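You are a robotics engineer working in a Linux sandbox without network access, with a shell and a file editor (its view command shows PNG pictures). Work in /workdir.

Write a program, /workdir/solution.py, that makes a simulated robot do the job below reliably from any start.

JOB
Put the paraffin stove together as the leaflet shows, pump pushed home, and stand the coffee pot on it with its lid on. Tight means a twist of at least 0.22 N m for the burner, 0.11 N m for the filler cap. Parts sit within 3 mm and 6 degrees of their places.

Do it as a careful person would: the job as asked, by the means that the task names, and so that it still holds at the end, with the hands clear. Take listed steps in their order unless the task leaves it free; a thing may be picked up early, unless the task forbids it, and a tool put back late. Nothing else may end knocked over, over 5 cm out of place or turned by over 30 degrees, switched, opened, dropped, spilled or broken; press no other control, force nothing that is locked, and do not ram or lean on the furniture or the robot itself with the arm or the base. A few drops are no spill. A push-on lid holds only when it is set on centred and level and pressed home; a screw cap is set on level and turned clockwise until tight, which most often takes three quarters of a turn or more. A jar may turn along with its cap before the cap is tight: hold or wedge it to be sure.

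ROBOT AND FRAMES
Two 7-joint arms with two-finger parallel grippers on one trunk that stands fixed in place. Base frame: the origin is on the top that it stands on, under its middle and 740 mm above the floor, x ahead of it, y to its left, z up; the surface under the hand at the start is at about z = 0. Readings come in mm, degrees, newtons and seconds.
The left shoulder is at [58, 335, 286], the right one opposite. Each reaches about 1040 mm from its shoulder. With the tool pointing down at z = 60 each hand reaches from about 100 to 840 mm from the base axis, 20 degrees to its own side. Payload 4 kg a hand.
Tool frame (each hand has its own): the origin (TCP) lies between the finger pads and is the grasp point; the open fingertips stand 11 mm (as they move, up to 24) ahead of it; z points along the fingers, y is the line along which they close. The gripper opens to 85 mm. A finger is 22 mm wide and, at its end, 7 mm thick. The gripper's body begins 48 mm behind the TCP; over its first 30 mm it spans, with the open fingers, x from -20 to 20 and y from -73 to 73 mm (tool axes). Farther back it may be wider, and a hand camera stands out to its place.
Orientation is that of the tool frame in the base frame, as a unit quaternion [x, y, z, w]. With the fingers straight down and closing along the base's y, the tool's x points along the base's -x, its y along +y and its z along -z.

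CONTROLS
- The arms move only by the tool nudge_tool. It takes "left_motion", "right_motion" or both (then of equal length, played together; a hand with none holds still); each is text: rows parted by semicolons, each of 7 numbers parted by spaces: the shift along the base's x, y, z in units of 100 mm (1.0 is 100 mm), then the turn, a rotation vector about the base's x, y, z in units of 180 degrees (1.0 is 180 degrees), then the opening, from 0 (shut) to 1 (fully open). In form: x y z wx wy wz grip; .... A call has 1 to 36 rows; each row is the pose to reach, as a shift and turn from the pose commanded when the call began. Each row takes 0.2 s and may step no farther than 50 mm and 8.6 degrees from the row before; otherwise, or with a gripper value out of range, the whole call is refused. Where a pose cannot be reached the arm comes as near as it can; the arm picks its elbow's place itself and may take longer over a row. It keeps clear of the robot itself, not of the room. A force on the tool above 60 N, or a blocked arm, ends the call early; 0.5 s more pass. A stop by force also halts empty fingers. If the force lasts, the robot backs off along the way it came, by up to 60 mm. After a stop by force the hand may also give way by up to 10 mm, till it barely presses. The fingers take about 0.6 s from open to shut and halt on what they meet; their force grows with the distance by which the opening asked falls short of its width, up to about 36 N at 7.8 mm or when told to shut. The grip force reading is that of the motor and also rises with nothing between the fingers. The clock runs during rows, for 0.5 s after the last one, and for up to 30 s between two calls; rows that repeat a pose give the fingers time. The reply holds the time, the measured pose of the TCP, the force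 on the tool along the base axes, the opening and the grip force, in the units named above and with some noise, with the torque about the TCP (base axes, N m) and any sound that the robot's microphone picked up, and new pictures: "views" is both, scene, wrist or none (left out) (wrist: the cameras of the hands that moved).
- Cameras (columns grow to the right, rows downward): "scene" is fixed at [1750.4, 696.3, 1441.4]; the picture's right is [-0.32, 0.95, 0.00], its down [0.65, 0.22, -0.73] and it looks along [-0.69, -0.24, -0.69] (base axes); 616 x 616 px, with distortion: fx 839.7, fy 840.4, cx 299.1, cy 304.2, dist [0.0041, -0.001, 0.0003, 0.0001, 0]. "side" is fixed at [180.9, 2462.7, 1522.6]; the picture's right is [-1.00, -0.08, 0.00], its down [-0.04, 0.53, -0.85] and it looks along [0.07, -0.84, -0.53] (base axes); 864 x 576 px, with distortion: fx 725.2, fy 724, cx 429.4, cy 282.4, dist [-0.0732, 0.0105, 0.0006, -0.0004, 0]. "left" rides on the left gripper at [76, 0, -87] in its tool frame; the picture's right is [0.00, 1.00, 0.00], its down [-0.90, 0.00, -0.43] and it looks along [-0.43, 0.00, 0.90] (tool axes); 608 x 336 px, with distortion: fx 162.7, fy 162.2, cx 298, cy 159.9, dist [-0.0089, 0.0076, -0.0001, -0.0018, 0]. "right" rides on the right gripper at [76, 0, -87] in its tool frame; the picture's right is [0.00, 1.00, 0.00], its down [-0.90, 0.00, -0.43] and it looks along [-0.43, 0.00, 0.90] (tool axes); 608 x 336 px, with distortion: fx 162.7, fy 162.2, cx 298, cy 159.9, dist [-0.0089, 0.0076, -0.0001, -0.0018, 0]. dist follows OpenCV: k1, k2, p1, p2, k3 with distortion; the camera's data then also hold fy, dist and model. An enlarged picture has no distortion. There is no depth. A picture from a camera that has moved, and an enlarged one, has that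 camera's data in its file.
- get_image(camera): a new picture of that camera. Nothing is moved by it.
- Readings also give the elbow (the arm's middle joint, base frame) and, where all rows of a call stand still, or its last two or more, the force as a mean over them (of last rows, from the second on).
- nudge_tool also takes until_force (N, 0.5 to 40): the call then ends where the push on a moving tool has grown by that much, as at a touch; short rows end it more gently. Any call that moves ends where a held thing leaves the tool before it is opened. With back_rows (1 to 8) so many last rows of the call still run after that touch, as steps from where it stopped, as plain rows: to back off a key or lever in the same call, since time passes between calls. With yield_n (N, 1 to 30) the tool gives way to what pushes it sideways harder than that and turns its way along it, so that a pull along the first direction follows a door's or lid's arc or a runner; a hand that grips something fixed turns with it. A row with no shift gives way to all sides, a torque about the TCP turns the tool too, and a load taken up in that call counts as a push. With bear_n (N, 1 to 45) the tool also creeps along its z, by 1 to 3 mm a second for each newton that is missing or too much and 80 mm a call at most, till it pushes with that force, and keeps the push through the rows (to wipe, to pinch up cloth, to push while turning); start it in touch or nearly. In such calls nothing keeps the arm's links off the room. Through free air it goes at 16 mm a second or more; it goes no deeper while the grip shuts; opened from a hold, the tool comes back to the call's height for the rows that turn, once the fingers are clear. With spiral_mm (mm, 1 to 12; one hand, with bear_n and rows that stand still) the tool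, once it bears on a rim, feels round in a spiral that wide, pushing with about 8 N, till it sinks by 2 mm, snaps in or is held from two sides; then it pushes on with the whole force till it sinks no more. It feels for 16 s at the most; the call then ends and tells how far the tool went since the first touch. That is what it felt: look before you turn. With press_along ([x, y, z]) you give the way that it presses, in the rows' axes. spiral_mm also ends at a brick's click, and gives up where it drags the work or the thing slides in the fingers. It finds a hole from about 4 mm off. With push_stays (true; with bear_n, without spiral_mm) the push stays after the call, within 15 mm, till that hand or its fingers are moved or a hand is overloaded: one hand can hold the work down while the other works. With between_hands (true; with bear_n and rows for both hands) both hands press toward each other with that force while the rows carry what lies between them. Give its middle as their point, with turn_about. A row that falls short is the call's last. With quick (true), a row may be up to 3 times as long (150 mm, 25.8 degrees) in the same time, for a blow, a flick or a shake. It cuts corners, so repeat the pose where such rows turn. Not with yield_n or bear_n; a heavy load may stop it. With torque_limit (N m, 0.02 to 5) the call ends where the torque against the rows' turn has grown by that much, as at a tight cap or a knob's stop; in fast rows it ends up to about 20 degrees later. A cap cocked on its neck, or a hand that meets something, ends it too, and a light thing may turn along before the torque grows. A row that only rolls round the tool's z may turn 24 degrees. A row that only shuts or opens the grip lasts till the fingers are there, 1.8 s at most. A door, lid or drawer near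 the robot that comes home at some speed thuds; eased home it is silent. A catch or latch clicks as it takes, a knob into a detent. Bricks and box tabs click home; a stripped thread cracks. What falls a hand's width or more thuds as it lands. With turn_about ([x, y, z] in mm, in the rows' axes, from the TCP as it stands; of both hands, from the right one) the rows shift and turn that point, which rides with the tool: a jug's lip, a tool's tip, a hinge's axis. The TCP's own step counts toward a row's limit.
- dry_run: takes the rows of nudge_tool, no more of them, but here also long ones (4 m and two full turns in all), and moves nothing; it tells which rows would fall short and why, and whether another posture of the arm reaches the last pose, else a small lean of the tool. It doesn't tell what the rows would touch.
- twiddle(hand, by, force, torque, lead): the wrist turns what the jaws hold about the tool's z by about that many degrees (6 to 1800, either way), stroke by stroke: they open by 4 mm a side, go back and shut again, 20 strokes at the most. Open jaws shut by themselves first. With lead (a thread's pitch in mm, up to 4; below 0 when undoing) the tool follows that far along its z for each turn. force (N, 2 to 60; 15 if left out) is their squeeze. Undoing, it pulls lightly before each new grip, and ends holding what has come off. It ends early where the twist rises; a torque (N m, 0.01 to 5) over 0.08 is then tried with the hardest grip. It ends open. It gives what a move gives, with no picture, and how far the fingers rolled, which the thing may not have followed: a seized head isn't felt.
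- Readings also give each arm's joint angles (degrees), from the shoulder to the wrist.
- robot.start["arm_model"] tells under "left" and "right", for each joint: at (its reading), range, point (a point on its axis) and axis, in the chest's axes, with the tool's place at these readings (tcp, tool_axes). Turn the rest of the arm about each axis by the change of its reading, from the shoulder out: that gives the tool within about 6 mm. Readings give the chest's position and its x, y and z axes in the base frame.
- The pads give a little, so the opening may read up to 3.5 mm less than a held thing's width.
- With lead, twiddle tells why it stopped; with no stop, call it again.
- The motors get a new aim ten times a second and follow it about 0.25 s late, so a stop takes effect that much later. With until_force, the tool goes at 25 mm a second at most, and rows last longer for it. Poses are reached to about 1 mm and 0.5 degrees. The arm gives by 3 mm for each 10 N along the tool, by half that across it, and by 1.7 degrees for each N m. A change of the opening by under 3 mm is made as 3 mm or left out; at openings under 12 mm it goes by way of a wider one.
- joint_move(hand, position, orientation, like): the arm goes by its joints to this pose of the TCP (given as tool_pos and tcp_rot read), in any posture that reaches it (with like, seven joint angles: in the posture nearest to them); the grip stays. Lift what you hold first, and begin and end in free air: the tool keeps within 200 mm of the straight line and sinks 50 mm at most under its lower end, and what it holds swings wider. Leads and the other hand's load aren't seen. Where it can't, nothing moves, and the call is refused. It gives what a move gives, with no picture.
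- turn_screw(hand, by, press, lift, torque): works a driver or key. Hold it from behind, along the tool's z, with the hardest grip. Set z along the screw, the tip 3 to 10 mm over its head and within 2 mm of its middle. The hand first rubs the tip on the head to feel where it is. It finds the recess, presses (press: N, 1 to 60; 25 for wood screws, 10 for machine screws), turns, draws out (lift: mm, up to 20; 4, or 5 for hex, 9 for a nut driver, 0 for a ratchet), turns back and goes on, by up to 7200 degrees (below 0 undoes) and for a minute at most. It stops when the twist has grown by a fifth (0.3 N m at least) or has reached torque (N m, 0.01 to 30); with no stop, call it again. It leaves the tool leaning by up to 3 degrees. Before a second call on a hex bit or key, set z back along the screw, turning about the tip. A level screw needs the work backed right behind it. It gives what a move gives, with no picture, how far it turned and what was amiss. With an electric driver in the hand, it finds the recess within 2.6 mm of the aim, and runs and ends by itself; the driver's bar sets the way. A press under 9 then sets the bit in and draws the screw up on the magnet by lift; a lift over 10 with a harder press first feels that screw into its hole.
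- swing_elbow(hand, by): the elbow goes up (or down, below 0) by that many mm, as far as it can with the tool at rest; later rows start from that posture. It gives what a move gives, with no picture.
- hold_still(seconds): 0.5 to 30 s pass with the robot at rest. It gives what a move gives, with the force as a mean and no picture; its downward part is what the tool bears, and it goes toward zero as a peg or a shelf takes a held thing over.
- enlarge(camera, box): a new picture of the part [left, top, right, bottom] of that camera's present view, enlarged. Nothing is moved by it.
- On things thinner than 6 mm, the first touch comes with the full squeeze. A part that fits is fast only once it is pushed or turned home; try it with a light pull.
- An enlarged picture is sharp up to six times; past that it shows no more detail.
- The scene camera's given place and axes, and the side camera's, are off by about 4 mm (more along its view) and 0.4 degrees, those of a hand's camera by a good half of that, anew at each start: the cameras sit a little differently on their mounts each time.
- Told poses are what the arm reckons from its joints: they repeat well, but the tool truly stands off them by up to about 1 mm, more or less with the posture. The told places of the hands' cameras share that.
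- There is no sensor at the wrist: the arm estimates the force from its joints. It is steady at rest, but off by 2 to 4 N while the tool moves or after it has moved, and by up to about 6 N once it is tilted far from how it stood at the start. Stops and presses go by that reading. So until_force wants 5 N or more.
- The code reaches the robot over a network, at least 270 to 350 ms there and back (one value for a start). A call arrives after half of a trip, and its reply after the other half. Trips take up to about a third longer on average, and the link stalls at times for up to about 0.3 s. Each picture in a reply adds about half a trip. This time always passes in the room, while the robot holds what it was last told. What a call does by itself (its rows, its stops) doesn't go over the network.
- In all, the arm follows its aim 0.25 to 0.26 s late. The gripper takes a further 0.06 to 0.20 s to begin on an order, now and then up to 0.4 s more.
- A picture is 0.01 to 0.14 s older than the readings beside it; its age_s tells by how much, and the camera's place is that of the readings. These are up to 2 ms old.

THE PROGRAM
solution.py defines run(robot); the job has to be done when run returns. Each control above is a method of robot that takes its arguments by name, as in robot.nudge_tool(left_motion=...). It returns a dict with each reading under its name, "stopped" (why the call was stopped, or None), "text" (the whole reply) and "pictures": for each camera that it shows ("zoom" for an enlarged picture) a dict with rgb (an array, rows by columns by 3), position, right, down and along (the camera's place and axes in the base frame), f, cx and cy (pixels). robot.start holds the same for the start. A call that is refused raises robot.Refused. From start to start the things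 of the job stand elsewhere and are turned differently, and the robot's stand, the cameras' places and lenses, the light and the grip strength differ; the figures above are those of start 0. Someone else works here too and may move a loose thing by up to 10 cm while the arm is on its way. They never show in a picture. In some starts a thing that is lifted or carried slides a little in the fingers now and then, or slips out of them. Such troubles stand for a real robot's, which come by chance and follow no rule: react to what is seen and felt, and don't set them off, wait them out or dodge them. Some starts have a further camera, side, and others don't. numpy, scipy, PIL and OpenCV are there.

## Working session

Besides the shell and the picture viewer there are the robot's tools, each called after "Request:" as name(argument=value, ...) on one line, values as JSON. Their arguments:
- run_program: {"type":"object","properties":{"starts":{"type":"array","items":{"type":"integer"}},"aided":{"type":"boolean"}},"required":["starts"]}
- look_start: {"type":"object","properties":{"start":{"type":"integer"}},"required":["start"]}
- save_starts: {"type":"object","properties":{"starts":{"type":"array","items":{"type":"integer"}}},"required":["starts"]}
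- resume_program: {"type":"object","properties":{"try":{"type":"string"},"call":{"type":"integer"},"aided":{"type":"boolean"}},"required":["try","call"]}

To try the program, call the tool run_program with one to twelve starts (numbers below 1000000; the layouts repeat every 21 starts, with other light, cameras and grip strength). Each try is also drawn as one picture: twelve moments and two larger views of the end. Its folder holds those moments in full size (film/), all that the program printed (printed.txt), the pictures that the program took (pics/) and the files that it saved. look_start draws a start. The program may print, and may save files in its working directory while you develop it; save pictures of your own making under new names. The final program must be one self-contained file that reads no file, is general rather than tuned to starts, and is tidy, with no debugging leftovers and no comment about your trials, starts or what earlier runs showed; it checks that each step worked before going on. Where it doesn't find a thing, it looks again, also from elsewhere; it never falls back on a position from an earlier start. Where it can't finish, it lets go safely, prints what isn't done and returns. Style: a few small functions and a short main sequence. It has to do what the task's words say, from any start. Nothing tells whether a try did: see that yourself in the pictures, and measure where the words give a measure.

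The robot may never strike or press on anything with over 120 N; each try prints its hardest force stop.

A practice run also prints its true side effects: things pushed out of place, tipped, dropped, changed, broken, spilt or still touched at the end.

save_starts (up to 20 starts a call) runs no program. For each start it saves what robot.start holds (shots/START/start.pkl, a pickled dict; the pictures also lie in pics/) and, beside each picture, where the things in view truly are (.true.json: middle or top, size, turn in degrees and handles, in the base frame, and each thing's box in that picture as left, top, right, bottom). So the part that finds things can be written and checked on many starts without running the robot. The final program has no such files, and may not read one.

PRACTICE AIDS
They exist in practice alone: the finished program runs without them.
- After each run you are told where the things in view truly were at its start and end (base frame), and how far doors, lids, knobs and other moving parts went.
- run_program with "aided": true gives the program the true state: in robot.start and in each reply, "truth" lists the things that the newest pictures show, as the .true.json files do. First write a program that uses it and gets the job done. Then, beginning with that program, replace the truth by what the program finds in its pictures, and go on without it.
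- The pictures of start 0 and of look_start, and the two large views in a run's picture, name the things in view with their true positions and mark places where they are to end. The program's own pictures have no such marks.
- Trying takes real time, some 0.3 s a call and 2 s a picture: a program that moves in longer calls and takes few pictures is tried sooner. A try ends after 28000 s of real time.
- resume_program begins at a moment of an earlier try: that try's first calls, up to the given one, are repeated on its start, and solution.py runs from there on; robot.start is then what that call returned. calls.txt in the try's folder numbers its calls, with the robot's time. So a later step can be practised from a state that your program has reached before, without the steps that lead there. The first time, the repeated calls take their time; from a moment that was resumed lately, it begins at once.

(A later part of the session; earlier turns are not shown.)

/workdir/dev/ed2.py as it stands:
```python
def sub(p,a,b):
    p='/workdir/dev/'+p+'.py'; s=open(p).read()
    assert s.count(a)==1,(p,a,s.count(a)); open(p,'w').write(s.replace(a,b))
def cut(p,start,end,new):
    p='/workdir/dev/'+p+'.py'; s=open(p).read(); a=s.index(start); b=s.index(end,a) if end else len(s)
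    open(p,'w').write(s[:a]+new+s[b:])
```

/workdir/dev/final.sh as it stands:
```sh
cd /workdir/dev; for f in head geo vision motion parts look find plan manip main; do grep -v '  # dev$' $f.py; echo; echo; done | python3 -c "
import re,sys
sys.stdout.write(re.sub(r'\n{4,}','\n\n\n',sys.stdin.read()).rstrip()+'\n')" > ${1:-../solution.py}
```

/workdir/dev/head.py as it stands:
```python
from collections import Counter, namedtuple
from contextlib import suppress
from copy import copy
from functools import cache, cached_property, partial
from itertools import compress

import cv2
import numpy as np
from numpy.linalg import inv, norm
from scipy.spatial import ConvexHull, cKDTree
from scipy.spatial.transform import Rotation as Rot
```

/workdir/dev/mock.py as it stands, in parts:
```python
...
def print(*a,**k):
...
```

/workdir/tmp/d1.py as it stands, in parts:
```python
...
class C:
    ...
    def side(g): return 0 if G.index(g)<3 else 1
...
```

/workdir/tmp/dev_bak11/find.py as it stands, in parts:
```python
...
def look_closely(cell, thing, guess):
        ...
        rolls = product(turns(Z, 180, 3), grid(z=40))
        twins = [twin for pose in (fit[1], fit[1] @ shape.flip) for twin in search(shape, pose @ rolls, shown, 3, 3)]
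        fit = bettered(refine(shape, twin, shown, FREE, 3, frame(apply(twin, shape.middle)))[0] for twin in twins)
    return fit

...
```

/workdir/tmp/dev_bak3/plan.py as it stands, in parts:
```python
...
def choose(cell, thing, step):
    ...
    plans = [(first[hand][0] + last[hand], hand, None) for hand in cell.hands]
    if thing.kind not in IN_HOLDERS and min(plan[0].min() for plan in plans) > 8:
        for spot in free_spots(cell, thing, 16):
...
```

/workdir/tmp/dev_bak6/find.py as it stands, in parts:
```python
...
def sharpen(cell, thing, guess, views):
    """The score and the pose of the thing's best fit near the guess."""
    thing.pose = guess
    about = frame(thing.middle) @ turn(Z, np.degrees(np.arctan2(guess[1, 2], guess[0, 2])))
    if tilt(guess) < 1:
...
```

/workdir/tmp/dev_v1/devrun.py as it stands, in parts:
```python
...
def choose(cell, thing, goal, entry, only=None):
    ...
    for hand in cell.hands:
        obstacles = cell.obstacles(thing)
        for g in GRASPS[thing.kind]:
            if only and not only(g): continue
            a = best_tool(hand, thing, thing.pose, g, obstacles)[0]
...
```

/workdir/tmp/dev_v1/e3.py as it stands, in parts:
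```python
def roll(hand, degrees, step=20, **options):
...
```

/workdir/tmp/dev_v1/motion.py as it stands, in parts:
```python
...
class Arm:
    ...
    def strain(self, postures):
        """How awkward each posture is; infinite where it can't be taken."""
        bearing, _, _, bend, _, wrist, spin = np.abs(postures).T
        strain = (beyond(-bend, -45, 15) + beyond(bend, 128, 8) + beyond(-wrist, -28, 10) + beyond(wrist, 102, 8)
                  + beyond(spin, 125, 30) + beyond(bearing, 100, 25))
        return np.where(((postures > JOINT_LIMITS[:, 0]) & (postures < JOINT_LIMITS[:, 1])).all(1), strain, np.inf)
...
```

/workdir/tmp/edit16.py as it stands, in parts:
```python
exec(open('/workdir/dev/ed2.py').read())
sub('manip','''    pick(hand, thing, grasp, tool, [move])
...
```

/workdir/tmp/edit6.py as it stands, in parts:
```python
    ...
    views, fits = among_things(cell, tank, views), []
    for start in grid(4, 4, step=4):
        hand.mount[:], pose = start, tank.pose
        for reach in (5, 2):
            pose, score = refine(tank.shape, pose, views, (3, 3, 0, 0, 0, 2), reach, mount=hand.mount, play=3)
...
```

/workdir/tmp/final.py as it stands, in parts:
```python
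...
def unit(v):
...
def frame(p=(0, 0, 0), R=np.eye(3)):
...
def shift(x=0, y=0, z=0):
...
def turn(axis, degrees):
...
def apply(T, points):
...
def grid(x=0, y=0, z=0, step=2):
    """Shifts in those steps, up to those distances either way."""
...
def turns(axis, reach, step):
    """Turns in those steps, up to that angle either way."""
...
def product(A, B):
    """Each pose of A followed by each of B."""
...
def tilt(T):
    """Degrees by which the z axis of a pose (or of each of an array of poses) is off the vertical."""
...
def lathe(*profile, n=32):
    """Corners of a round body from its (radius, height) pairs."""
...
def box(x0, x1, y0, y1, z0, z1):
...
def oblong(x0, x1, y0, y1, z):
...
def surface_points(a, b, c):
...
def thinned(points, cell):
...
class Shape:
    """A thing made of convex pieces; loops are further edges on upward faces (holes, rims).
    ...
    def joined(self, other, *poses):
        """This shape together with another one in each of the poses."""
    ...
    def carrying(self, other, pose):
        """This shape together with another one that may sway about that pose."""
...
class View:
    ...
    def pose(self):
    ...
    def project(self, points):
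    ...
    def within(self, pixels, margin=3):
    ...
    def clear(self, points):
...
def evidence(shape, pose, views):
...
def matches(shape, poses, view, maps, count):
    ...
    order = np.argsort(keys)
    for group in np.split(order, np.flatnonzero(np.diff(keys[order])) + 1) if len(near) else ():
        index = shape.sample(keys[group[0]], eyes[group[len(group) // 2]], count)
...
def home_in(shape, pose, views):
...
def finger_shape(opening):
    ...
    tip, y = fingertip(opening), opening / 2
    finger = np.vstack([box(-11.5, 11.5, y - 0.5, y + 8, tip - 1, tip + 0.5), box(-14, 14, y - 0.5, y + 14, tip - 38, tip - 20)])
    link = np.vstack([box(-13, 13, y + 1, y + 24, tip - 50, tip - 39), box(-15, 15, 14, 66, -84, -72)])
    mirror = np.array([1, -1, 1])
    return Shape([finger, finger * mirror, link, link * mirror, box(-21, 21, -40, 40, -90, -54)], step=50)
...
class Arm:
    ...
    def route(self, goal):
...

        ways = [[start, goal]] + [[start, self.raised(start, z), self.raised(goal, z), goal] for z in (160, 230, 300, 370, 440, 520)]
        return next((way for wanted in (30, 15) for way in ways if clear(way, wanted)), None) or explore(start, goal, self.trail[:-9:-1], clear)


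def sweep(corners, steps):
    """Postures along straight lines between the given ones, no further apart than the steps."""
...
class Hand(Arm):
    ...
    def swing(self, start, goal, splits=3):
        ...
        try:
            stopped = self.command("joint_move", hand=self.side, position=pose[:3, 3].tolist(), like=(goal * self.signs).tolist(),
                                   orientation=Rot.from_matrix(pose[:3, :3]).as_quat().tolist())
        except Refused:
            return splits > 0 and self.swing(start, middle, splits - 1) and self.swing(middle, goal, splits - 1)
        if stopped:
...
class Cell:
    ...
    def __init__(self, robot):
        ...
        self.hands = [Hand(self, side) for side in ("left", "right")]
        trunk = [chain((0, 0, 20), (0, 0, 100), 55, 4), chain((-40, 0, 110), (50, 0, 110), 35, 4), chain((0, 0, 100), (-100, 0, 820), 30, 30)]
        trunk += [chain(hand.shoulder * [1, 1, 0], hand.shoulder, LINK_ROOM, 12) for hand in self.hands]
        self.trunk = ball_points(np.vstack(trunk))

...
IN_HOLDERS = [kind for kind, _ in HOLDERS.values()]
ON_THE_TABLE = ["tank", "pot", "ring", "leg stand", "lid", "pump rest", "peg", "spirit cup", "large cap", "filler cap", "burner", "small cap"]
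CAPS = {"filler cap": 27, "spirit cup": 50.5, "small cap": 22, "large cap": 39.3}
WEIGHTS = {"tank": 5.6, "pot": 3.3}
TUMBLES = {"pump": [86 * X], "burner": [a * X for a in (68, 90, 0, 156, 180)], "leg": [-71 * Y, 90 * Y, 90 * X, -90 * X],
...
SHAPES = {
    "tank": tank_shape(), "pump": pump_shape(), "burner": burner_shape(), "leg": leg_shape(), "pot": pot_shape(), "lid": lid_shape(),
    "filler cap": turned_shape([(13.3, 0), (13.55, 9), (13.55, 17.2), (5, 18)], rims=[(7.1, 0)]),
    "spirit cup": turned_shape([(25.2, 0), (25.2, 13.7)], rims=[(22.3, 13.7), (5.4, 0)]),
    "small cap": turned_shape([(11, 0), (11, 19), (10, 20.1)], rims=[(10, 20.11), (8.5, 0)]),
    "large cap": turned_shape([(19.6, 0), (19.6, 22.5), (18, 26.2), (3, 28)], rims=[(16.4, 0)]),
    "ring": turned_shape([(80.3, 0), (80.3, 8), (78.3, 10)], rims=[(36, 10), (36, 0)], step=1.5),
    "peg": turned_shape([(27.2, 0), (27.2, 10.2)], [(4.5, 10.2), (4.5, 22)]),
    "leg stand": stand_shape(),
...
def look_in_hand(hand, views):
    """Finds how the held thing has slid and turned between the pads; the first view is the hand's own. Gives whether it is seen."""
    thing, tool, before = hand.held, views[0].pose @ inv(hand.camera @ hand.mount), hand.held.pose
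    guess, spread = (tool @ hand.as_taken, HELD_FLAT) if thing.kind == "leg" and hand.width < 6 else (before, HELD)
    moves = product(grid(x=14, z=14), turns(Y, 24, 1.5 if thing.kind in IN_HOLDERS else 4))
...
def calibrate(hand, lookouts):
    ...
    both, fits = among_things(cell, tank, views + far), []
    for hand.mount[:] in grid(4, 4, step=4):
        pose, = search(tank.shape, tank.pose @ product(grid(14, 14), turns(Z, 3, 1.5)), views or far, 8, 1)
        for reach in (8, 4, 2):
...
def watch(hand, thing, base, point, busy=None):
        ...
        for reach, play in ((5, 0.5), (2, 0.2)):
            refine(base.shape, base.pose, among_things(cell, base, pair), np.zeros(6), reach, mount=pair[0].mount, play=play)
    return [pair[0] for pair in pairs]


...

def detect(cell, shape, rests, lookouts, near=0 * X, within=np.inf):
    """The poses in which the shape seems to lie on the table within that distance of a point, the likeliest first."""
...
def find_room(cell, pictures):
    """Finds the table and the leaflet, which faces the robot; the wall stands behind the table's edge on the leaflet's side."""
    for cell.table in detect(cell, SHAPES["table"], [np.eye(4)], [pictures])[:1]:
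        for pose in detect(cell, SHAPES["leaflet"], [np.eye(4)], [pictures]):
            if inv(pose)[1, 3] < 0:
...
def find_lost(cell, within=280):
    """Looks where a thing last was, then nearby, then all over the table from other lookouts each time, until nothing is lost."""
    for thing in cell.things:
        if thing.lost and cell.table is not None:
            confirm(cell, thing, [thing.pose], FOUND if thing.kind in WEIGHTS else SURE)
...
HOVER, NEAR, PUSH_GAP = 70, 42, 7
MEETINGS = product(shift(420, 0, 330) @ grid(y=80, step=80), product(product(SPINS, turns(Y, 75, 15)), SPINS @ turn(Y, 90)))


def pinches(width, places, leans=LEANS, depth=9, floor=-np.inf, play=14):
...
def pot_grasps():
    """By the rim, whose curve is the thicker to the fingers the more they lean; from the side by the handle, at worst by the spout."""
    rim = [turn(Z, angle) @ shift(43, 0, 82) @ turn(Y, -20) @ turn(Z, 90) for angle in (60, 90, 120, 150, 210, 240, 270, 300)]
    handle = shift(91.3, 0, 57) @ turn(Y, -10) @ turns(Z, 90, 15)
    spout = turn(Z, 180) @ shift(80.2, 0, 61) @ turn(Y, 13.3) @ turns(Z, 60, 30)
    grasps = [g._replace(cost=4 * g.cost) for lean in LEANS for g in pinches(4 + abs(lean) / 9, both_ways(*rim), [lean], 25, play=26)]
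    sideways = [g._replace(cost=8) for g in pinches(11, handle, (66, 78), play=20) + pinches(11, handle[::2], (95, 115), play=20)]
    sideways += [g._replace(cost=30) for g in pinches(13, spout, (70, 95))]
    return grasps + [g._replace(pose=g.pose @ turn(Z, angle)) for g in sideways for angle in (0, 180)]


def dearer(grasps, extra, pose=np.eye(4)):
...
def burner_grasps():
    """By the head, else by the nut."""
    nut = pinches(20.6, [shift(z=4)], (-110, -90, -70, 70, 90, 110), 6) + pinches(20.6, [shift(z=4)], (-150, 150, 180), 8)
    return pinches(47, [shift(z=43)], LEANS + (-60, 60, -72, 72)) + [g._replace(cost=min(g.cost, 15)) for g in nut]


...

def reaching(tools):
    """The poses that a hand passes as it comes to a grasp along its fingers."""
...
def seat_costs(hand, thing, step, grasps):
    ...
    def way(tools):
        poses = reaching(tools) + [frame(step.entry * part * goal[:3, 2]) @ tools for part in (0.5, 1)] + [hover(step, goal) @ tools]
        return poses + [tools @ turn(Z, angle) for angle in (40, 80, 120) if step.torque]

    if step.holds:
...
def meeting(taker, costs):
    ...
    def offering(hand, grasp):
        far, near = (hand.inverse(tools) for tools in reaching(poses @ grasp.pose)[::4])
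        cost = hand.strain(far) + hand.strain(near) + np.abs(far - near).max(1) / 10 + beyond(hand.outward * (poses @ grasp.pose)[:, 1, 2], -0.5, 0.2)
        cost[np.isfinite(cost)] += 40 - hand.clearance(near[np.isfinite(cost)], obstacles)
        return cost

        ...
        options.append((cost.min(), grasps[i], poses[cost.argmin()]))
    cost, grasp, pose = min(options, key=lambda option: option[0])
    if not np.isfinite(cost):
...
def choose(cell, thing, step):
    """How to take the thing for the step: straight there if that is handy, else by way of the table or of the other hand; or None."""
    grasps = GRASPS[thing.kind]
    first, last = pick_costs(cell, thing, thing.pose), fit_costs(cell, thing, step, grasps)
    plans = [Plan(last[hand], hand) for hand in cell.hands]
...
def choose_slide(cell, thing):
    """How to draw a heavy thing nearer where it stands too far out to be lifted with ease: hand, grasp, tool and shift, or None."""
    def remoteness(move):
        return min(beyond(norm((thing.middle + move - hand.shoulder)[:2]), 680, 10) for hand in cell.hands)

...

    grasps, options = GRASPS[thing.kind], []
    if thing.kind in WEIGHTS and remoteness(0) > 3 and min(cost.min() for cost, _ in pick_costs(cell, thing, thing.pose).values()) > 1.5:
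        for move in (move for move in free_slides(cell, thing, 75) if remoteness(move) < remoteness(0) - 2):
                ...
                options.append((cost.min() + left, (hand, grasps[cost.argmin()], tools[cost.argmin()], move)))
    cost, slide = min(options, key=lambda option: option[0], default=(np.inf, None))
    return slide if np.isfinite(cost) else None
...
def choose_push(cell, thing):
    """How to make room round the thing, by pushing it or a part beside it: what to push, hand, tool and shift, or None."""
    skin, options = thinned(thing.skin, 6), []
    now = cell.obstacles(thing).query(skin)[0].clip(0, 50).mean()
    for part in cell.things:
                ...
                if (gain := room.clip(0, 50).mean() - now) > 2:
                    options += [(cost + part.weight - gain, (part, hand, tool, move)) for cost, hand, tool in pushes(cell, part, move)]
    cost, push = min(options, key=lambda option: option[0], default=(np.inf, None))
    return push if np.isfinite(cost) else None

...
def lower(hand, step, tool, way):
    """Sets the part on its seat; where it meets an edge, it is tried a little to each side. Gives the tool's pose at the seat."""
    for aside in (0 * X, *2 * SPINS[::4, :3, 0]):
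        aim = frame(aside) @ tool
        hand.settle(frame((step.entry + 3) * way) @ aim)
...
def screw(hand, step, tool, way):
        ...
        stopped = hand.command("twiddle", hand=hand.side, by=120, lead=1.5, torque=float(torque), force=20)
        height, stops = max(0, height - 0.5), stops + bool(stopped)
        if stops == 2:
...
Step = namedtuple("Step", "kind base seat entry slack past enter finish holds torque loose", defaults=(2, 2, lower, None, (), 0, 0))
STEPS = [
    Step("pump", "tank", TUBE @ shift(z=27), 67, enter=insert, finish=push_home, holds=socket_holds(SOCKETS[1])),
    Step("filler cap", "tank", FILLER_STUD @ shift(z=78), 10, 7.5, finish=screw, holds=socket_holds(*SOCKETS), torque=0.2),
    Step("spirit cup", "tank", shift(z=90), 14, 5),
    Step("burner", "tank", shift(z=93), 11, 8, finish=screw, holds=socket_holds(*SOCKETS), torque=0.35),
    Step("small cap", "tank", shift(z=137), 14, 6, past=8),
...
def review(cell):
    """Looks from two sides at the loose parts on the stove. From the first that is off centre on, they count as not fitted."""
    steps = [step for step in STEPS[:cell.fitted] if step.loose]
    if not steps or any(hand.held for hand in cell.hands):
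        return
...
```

```bash
cd /workdir && cp -r dev tmp/dev_bak16 && cat > tmp/tidy1.py <<'E'
import re
NEW = {}
def L(key, text, span=1): NEW[key] = (text.strip('\n'), span)
L('geo:113', '''
        self.firm, self.shaky, self.loops = list(firm), list(shaky), list(loops)
        self.pieces, edges = self.firm + self.shaky, []''')
L('geo:144', '''
        faces = [piece[face] for piece in self.pieces for face in ConvexHull(piece).simplices]
        return thinned(np.vstack([surface_points(*face) for face in faces]), 4)''')
L('geo:176', '''
        """Indices of that many points spread over the edges that the eye sees; kept for eyes of the same key."""''')
L('geo:193', '''
        close = lowest[2] < -0.99 and abs((level - pose)[2] @ [*self.middle, 1]) < 2.5
        return level if tilt(pose) > 0.01 and close else pose''')
L('vision:26', '''
        """A mask of the pixels inside the picture's border and away from the pieces that are to be overlooked."""''')
L('vision:137', '''
    suited = [np.maximum(0, -np.cos(across - k * np.pi / 4)) ** 3 for k in range(8)]
    maps = np.array([cv2.dilate(strength * share, disc) for share in suited], np.float32)''')
L('vision:145', '''
    margin = -shape.radius * view.f / max(30, view.pose[2, 3] - middles[0, 2])
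    near = np.flatnonzero(view.within(view.project(middles), margin))
    if not len(near):
        return scores''')
L('vision:158', '''
            u, v = (np.clip(np.rint(view.f * w + float(centre)), 0, int(size) - 1).astype(int)
                    for w, centre, size in zip((u, v), view.centre, view.size))''')
L('motion:39', '''
    finger = np.vstack([box(-11.5, 11.5, y - 0.5, y + 8, tip - 1, tip + 0.5),
                        box(-14, 14, y - 0.5, y + 14, tip - 38, tip - 20)])''')
L('motion:107', '''
        upper, fore = self.upper, self.fore
        bend = np.arccos(np.clip((x * x + y * y + z * z - upper ** 2 - fore ** 2) / (2 * upper * fore), -1, 1))
        lift = np.arctan2(np.hypot(x, y), z) - np.arctan2(fore * np.sin(bend), upper + fore * np.cos(bend))''', 2)
L('motion:113', '''
        wrist = side * np.arccos(np.clip(M[:, 2, 2], -1, 1))
        return np.degrees(np.c_[bearing, lift, 0 * lift, bend, roll, wrist, spin])''')
L('motion:118', '''
        hand = np.cos(wrist) * np.sin(lift + bend) + np.sin(wrist) * np.cos(roll) * np.cos(lift + bend)
        outward = np.c_[np.sin(lift), np.sin(lift + bend), hand]''')
L('motion:123', '''
        bearing, _, _, bend, _, wrist, spin = np.abs(postures).T
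        overload = self.moment(postures, weight) - MOST_MOMENT''')
L('motion:128', '''
        possible = (excess < 0) & (overload < 0) & (snags < 2)
        return np.where(possible, strain + beyond(excess, -8, 1.5) + 6 * snags, np.inf)''')
L('motion:148', '''
        postures = self.inverse(np.array(tools)) if tools else self.posture[None]
        centres, radii = self.spheres(postures, self.opening, True)''')
L('motion:150', '''
        arms = [np.vstack([np.c_[arm, radii], chain(arm[-1], self.shoulder, LINK_ROOM, 5)]) for arm in centres]
        return ball_points(np.vstack(arms))''')
L('motion:159', '''
        """The least gap (mm, up to 40) to the obstacles and the wall in each posture; below 0 in the table."""''')
L('motion:193', '''
        ways = [[start, goal]]
        ways += [[start, self.raised(start, z), self.raised(goal, z), goal] for z in (160, 230, 300, 370, 440, 520)]
        plain = next((way for wanted in (30, 15) for way in ways if clear(way, wanted)), None)
        return plain or explore(start, goal, self.trail[:-9:-1], clear)''', 2)
L('motion:204', '''
    """A way between two postures, or None. Trees of random steps grow from the goal and from the start's trail."""''')
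L('motion:213', '''
            aim = random.normal(tree[random.integers(len(tree))][-1], (25, 15, 0, 15, 25, 25, 40))
            aim = np.clip(aim, *0.97 * JOINT_LIMITS.T)''')
L('motion:239', '''
        self.f, self.centre = picture["f"], np.array([picture["cx"], picture["cy"]])
        self.size = np.array(picture["rgb"].shape[1::-1])''')
L('motion:254', '''
        self.held, self.width = thing, self.opening
        self.in_hand, self.as_taken = inv(self.pose) @ thing.pose, inv(grasp.pose)''')
L('motion:259', '''
        shifts = [(pose[:3, 3] - here[:3, 3]) / 100 for pose in poses]
        swings = [Rot.from_matrix(pose[:3, :3] @ here[:3, :3].T).as_rotvec() / np.pi for pose in poses]
        rows = np.c_[shifts, swings, np.full(len(poses), self.grip / FULL)]''')
L('motion:288', '''
            stopped = self.command("joint_move", hand=self.side, position=pose[:3, 3].tolist(),
                                   orientation=Rot.from_matrix(pose[:3, :3]).as_quat().tolist(),
                                   like=(goal * self.signs).tolist())''', 2)
L('motion:360', '''
        pixels = pixels[((pixels > 0) & (pixels < self.size * [1, 0.75])).all(1)]
        part = np.clip(np.median(scale), 1 / 6, 1)''')
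L('motion:362', '''
        middles = pixels.min(0) + (tiles[counts > counts.max() / 5] + 0.5) * part * self.size
        return [self.picture(middle, part) for middle in middles]''')
L('motion:368', '''
        tools = np.array([turn(Y, -5) @ DOWN @ frame(-aim) for aim in aims])
        poses = product(frame(point) @ product(SPINS, turns(Y, 60, 10)), tools)''')
L('motion:374', '''
            alike = rays @ unit(view.told[:3, 3] - point)
            cost += np.maximum(0, 2 * cameras[:, :3, 0] @ view.told[:3, 0]) + 3 * np.exp((alike - 1) / 0.1)''')
L('motion:378', '''
        obstacles = self.cell.obstacles(extra=arm if busy is None else busy)
        cost[self.clearance(postures, obstacles, load=True) < 25] = np.inf''')
L('motion:389', '''
        trunk = [chain((0, 0, 20), (0, 0, 100), 55, 4), chain((-40, 0, 110), (50, 0, 110), 35, 4),
                 chain((0, 0, 100), (-100, 0, 820), 30, 30)]''')
L('parts:14', '''
    tube = apply(TUBE, lathe((11.1, 70), (11.1, 94.3)))
    pieces = [body, *centre, *(apply(FILLER_STUD, piece) for piece in filler), tube]''')
L('parts:16', '''
    slots = [apply(socket, oblong(-6.6, 6.6, -3.5, 3.5, 57.9)) for socket in SOCKETS]
    return Shape(pieces, [apply(TUBE, lathe((10, 94.31))), *slots])''')
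L('parts:22', '''
    loops = [lathe(rim)[::1 if rim[1] else -1] for rim in rims]
    return Shape([lathe(*profile, n=sides) for profile in profiles], loops, step, symmetric=True)''')
L('parts:63', '''
    sockets = [box(14.5, 34.5, y - 8.5, y + 8.5, 10.3, 44.5) for y in (-50, 0, 50)]
    return Shape([box(-39.7, 39.7, -74.8, 74.8, 0, 10.3), *sockets])''')
L('parts:74', '''
ON_THE_TABLE = ["tank", "pot", "ring", "leg stand", "lid", "pump rest", "peg",
                "spirit cup", "large cap", "filler cap", "burner", "small cap"]''')
L('parts:77', '''
# The ways in which a thing may come to lie on the table, as rotation vectors (degrees).
TUMBLES = {
    "pump": [86 * X],
    "burner": [a * X for a in (68, 90, 0, 156, 180)],
    "leg": [-71 * Y, 90 * Y, 90 * X, -90 * X],
    "pot": [0 * X, *(a * X + b * Y for a in (-77, 77) for b in (-54, 54)), 180 * X],
    "ring": [a * X for a in (0, 180, 22, 158, 42, 138)],
    "lid": [0 * X, 140 * X, 180 * X],
    **{kind: [0 * X, 90 * X, 180 * X] for kind in CAPS},
}''', 3)
L('parts:81', '''
    "tank": tank_shape(),
    "pump": pump_shape(),
    "burner": burner_shape(),
    "leg": leg_shape(),
    "pot": pot_shape(),
    "lid": lid_shape(),''')
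L('look:12', '''
        others = [t for t in cell.things if t is not thing and not t.lost]
        others = [t for t in others if view.within(view.project(t.corners), -30).any()]''')
L('look:42', '''
    moves = product(grid(14, 14), turns(Z, 12 * turnable, 2))
    score = locate(cell, thing, views, guess, moves, spread, frame(thing.middle))''')
L('look:48', '''
    """Finds how the held thing has slid and turned between the pads; the first view is the hand's own.
    Gives whether it is seen."""''')
L('look:86', '''
    across = unit(np.cross(Z, hand.pose[:3, 1]))
    if other.duty != "watching" and not other.go_see(point, 260, 55, (), [thing, base], across, busy):''')
L('look:95', '''
            refine(base.shape, base.pose, among_things(cell, base, pair), np.zeros(6), reach,
                   mount=pair[0].mount, play=play)''')
L('find:25', '''
                below = ground[norm((ground - eye)[:, :2], axis=1) < 0.9 * eye[2]]
                lookouts.append([hand.picture()] + hand.mosaic(below))''')
L('find:53', '''
    if cell.table is None:
        places = shift(300) @ grid(600, 600, step=slack)
    else:
        places = cell.table @ grid(700, 440, step=slack)''')
L('find:55', '''
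    known = known_pieces(cell, with_rim=cell.table is not None and shape.radius < 200)''', 4)
L('find:97', '''
    their_edges = cKDTree(np.vstack([apply(t.pose, t.shape.points) for t in others]))
    borrowed = their_edges.query(apply(pose, thing.shape.points))[0] < 4''')
L('find:103', '''
    """The score and the pose of the thing's best fit near the guess.
    A leg's straight post suits many edges, and counts for less."""''')
L('find:126', '''
        poses = [pose for pose in poses if plausible(cell, thing, pose)]
        poses.sort(key=lambda pose: -evidence(shape, pose, shown))''')
L('find:131', '''
        spins = SPINS[::24 if shape.symmetric else 6]
        fit = bettered(home_in(shape, pose @ spin, shown) for pose in (guess, guess @ shape.flip) for spin in spins)''')
L('find:136', '''
        twins = [twin for pose in (fit[1], fit[1] @ shape.flip) for twin in search(shape, pose @ rolls, shown, 3, 3)]
        fit = bettered(map(fitted, twins))''')
L('find:152', '''
    """Finds the table and the leaflet, which faces the robot.
    The wall stands behind the table's edge on the leaflet's side."""''')
L('find:184', '''
    """Looks where a thing last was, then nearby, then all over the table from other lookouts each time,
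    until nothing is lost."""''')
L('plan:4', '''
# What a hand does with a part (fits it, sets it on a spot, or hands it over to another plan), and each grasp's cost.''')
L('plan:8', '''
MEETINGS = product(shift(420, 0, 330) @ grid(y=80, step=80),
                   product(product(SPINS, turns(Y, 75, 15)), SPINS @ turn(Y, 90)))''')
L('plan:31', '''
    grasps = pinches(10.6, places, range(0, 61, 12))
    return [g._replace(pose=pose, cost=g.cost / 4) for g in grasps for pose in both_ways(g.pose)]''')
L('plan:35', '''
    """By the rim, whose curve is the thicker to the fingers the more they lean;
    from the side by the handle, at worst by the spout."""
    angles = (60, 90, 120, 150, 210, 240, 270, 300)
    rim = both_ways(*(turn(Z, angle) @ shift(43, 0, 82) @ turn(Y, -20) @ turn(Z, 90) for angle in angles))''', 2)
L('plan:39', '''
    grasps = [g._replace(cost=4 * g.cost)
              for lean in LEANS for g in pinches(4 + abs(lean) / 9, rim, [lean], 25, play=26)]
    sideways = pinches(11, handle, (66, 78), play=20) + pinches(11, handle[::2], (95, 115), play=20)
    sideways = [g._replace(cost=8) for g in sideways] + [g._replace(cost=30) for g in pinches(13, spout, (70, 95))]
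    return grasps + [g._replace(pose=pose) for g in sideways for pose in both_ways(g.pose)]''', 4)
L('plan:67', '''
    nut = pinches(20.6, [shift(z=4)], (-110, -90, -70, 70, 90, 110), 6)
    nut += pinches(20.6, [shift(z=4)], (-150, 150, 180), 8)''')
L('plan:77', '''
    """From above or below; one on its side is taken by its lower half, or at a slant that also suits it upright."""''')
L('plan:81', '''
    straight = either_end(kind, pinches(width, [shift(z=height)], floor=floor))
    return straight + dearer(slanting, 3) + [g._replace(cost=6) for g in sideways]''')
L('plan:86', '''
    "pump": (pinches(19.6, both_ways(shift(z=87) @ turn(Y, -90)), depth=7)
             + dearer(pinches(13.8, both_ways(shift(z=59) @ turn(Y, -90)), depth=5), 9)),''')
L('plan:109', '''
    under_way = [frame(part * move) @ tools for part in (0.25, 0.5, 0.75)]
    return reaching(tools) + under_way + reaching(frame(move) @ tools)[::2]''')
L('plan:135', '''
    """For each grasp: how bad it is for the step, the tool's pose at the seat, and the other hand's hold."""''')
L('plan:140', '''
        poses = reaching(tools) + [frame(step.entry * part * goal[:3, 2]) @ tools for part in (0.5, 1)]
        return poses + [hover(step, goal) @ tools] + [tools @ turn(Z, angle) for angle in (40, 80, 120) if step.torque]''', 2)
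L('plan:155', '''
        best = [cheapest([old, (new + hold_cost, tool, hold)]) for old, new, tool in zip(best, cost, tools)]''')
L('plan:172', '''
    points = skin @ poses[:, :3, :3].transpose(0, 2, 1) + poses[:, None, :3, 3]
    room = cell.obstacles(thing).query(points, distance_upper_bound=70)[0].min(1)''')
L('plan:175', '''
    _, unlike = np.unique(np.c_[poses[:, :2, 3] // 100, poses[:, :2, 0].round(2)], axis=0, return_index=True)
    return poses[np.sort(unlike)][:number]''')
L('plan:183', '''
    obstacles = cell.obstacles(thing)
    return {hand: grasp_costs(hand, thing, pose, GRASPS[thing.kind], lifting, obstacles) for hand in cell.hands}''')
L('plan:203', '''
    radii = spheres[..., 3] * np.where(spheres[..., 3] > 15, 1.3, 1)
    gap = (holder.query(spheres[..., :3], distance_upper_bound=80)[0] - radii).min(1)''')
L('plan:216', '''
        cost = hand.strain(far) + hand.strain(near) + np.abs(far - near).max(1) / 10
        cost += beyond(hand.outward * (poses @ grasp.pose)[:, 1, 2], -0.5, 0.2)''')
L('plan:236', '''
    best = cost.argmin()
    return (plan, GRASPS[thing.kind][best], first[plan.hand][1][best]) if np.isfinite(cost[best]) else None''')
L('plan:240', '''
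    """How to take the thing for the step: straight there if that is handy, else by way of the table or of the
    other hand; or None."""''')
L('plan:276', '''
    """How to draw a heavy thing nearer where it stands too far out to be lifted with ease:
    hand, grasp, tool and shift, or None."""''')
L('plan:284', '''
    if thing.kind not in WEIGHTS or remoteness(0) <= 3:
        return None
    if min(cost.min() for cost, _ in pick_costs(cell, thing, thing.pose).values()) <= 1.5:
        return None
    grasps, obstacles, options = GRASPS[thing.kind], cell.obstacles(thing), []
    for move in (move for move in free_slides(cell, thing, 75) if remoteness(move) < remoteness(0) - 2):
        onward = remoteness(move) + prospect(move)
        for hand in cell.hands:
            cost, tools = grasp_costs(hand, thing, thing.pose, grasps, partial(sliding, move), obstacles, False)
            options.append((cost.min() + onward, (hand, grasps[cost.argmin()], tools[cost.argmin()], move)))''', 6)
L('plan:299', '''
    tips = frame(thing.middle * [1, 1, 0] + behind * way + 8 * Z)
    tools = tips @ product(SPINS, turns(Y, 36, 12)) @ DOWN @ shift(z=-fingertip(0))''')
L('plan:308', '''
    """How to make room round the thing, by pushing it or a part beside it:
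    what to push, hand, tool and shift, or None."""''')
L('plan:315', '''
                if part is thing:
                    room = others.query(skin + move)[0]
                else:
                    room = np.minimum(others.query(skin)[0], cKDTree(part.skin + move).query(skin)[0])''')
L('plan:317', '''
                    options += [(cost + part.weight - gain, (part, hand, tool, move))
                                for cost, hand, tool in pushes(cell, part, move)]''')
L('plan:324', '''
    """How awkward the steps that leave little choice of grasp are with the tank where it stands, up to the limit."""''')
L('manip:206', '''
    """Sets the part on its seat; where it meets an edge, it is tried a little to each side.
    Gives the tool's pose at the seat."""''')
L('manip:247', '''
        poses = [shift(z=-0.2 * i) @ axis @ turn(Z, -8 * i) @ inv(axis) @ start for i in range(1, 12)]
        hand.play(poses, torque_limit=0.6)''')
L('manip:322', '''
        if step.kind == "leg":
            base.shape = base.shape.carrying(thing.shape, inv(base.pose) @ thing.pose)
        else:
            base.shape = base.shape.joined(thing.shape, step.seat)''')
L('main:4', '''
# It may stop "slack" mm short when it is first set on, and is aimed "past" mm beyond. "holds" are the other hand's
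# grasps on the tank meanwhile. A "loose" part has nothing to hold it in place; it is centred to that many mm.
Step = namedtuple("Step", "kind base seat entry slack past enter finish holds torque loose",
                  defaults=(2, 2, lower, None, (), 0, 0))''', 2)
L('main:8', '''
    Step("filler cap", "tank", FILLER_STUD @ shift(z=78), 10, 7.5, finish=screw, holds=ANY_HOLD, torque=0.2),''')
L('main:60', '''
    """Looks from two sides at the loose parts on the stove.
    From the first that is off centre on, they count as not fitted."""''')
L('main:73', '''
        centred = sits(hand, thing, step, limit)
        if not centred or (step.kind == "pot" and norm((thing.pose - ring.pose)[:2, 3]) > max(2.5, limit)):''')
L('main:82', '''
            choice = best_plan(thing, pick_costs(cell, thing, thing.pose), [Plan(0, hand) for hand in cell.hands])
            if not choice:''')
L('main:134', '''
        left = ", ".join(step.kind for step in STEPS[cell.fitted:])
        print(f"Stopped: {trouble}.", f"Not fitted: {left}." if left else "The last check is not done.")''')
for part in 'geo vision motion parts look find plan manip main'.split():
    lines = open(f'/workdir/dev/{part}.py').read().split('\n')
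    for key in sorted((k for k in NEW if k.split(':')[0] == part), key=lambda k: -int(k.split(':')[1])):
        n = int(key.split(':')[1]) - 1; text, span = NEW[key]
        assert len(lines[n]) > 120, key
        lines[n:n + span] = text.split('\n')
    open(f'/workdir/dev/{part}.py', 'w').write('\n'.join(lines))
exec(open('/workdir/dev/ed2.py').read())
sub('vision', ' if len(near) else ():', ':')
sub('find', 'def detect(', '''def known_pieces(cell, with_rim):
    """Pieces of the known things on which nothing else can lie and, with_rim, of the table's edge."""
    things = [t for t in cell.things if not t.lost and t.kind not in ("ring", "pump rest")]
    pieces = [apply(t.pose, piece) for t in things for piece in t.shape.pieces]
    if with_rim:
        rim = apply(cell.table, oblong(-700, 700, -440, 440, 0))
        for a, b in zip(rim, np.roll(rim, 1, 0)):
            pieces += list(np.linspace([a, (29 * a + b) / 30], [(a + 29 * b) / 30, b], 30))
    return pieces


def detect(''')
sub('plan', '''    grasps, options = GRASPS[thing.kind], []
    if thing.kind not in''', '''    if thing.kind not in''')
sub('plan', 'def reaching(', '''def cheapest(options):
    """Of options that begin with their cost, the best."""
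    return min(options, key=lambda option: option[0], default=(np.inf, None))


def reaching(''')
sub('plan', 'cost, grasp, pose = min(options, key=lambda option: option[0])', 'cost, grasp, pose = cheapest(options)')
sub('plan', 'cost, slide = min(options, key=lambda option: option[0], default=(np.inf, None))', 'cost, slide = cheapest(options)')
sub('plan', 'cost, push = min(options, key=lambda option: option[0], default=(np.inf, None))', 'cost, push = cheapest(options)')
sub('main', 'STEPS = [\n', 'ANY_HOLD = socket_holds(*SOCKETS)\nSTEPS = [\n')
sub('main', 'holds=socket_holds(*SOCKETS), torque=0.35', 'holds=ANY_HOLD, torque=0.35')
sub('look', '''    for hand.mount[:] in grid(4, 4, step=4):
''', '''    for start in grid(4, 4, step=4):
        hand.mount[:] = start
''')
sub('find', '''    for cell.table in detect(cell, SHAPES["table"], [np.eye(4)], [pictures])[:1]:
''', '''    cell.table = next(iter(detect(cell, SHAPES["table"], [np.eye(4)], [pictures])), None)
    if cell.table is not None:
''')
sub('manip', 'stops + bool(stopped)', 'stops + ("twist" in str(stopped))')
s = open('/workdir/dev/head.py').read()
open('/workdir/dev/head.py', 'w').write('''"""Puts a paraffin stove together and stands the coffee pot on it with its lid on.

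The hands' cameras find the parts by fitting the edges of their shapes to enlarged pictures. Each part is taken by
the grasp that suits both its present place and its seat, lined up while the other hand watches from the side,
fitted, and looked at once more. After any failure the hands draw back, whatever is missing is looked for, and the
step is tried again. The order of the work is in STEPS and the main sequence in run, both near the end.

Lengths are in mm and angles in degrees. Poses are 4 x 4 matrices, in the base frame unless said otherwise.
"""

''' + s)
E
python3 tmp/tidy1.py && sh dev/final.sh /workdir/tmp/final.py && awk 'length>120{print FNR": "$0}' tmp/final.py; wc tmp/final.py; diff -r tmp/dev_bak16 dev | grep -c '^[<>]'; sed -n '/^def choose_slide/,/^def pushes/p' dev/plan.py; sed -n '/^def detect/,/^def by_h/p' dev/find.py
```

```text
  2187  13888 107733 tmp/final.py
358
def choose_slide(cell, thing):
    """How to draw a heavy thing nearer where it stands too far out to be lifted with ease:
    hand, grasp, tool and shift, or None."""
    def remoteness(move):
        return min(beyond(norm((thing.middle + move - hand.shoulder)[:2]), 680, 10) for hand in cell.hands)

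    def prospect(move):
        return min((remoteness(move + more) for more in free_slides(cell, thing, 75, move)), default=remoteness(move))

    if thing.kind not in WEIGHTS or remoteness(0) <= 3:
        return None
    if min(cost.min() for cost, _ in pick_costs(cell, thing, thing.pose).values()) <= 1.5:
        return None
    grasps, obstacles, options = GRASPS[thing.kind], cell.obstacles(thing), []
    for move in (move for move in free_slides(cell, thing, 75) if remoteness(move) < remoteness(0) - 2):
        onward = remoteness(move) + prospect(move)
        for hand in cell.hands:
            cost, tools = grasp_costs(hand, thing, thing.pose, grasps, partial(sliding, move), obstacles, False)
            options.append((cost.min() + onward, (hand, grasps[cost.argmin()], tools[cost.argmin()], move)))
    cost, slide = cheapest(options)
    if slide: log("slide", round(cost, 1), slide[0].side, slide[1].width, slide[3].round(), len(options))  # dev
    return slide if np.isfinite(cost) else None


def pushes(cell, thing, move):
def detect(cell, shape, rests, lookouts, near=0 * X, within=np.inf):
    """The poses in which the shape seems to lie on the table within that distance of a point, the likeliest first."""
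    slack, fits = 0.8 * shape.radius ** 0.5, []
    if cell.table is None:
        places = shift(300) @ grid(600, 600, step=slack)
    else:
        places = cell.table @ grid(700, 440, step=slack)
    places = places[norm(places[:, :2, 3] - near[:2], axis=1) < within]
    known = known_pieces(cell, with_rim=cell.table is not None and shape.radius < 200)
    for number, views in enumerate(lookouts):
        views = among_things(cell, None, views)
        for view in views:
            view.overlooked = view.overlooked + known
        for rest in rests:
            in_sight = np.any([view.clear(places[:, :3, 3] + apply(rest, shape.middle)[2] * Z) for view in views], 0)
            spread = (slack, slack, 0, 0, 0, 8) if tilt(rest) < 5 else (slack, slack, 3, 8, 8, 8)
            for pose in likeliest(shape, rest, places[in_sight], views, slack) if in_sight.any() else ():
                pose, score = refine(shape, exact(pose), views, spread, 0.6 * slack, frame(apply(pose, shape.middle)))
                fits.append(Fit(score, pose, apply(pose, shape.marks), number))
    DBG[:] = fits  # dev
    return ranked(fits, 12 + slack)


def by_handiness(cell, thing):
```

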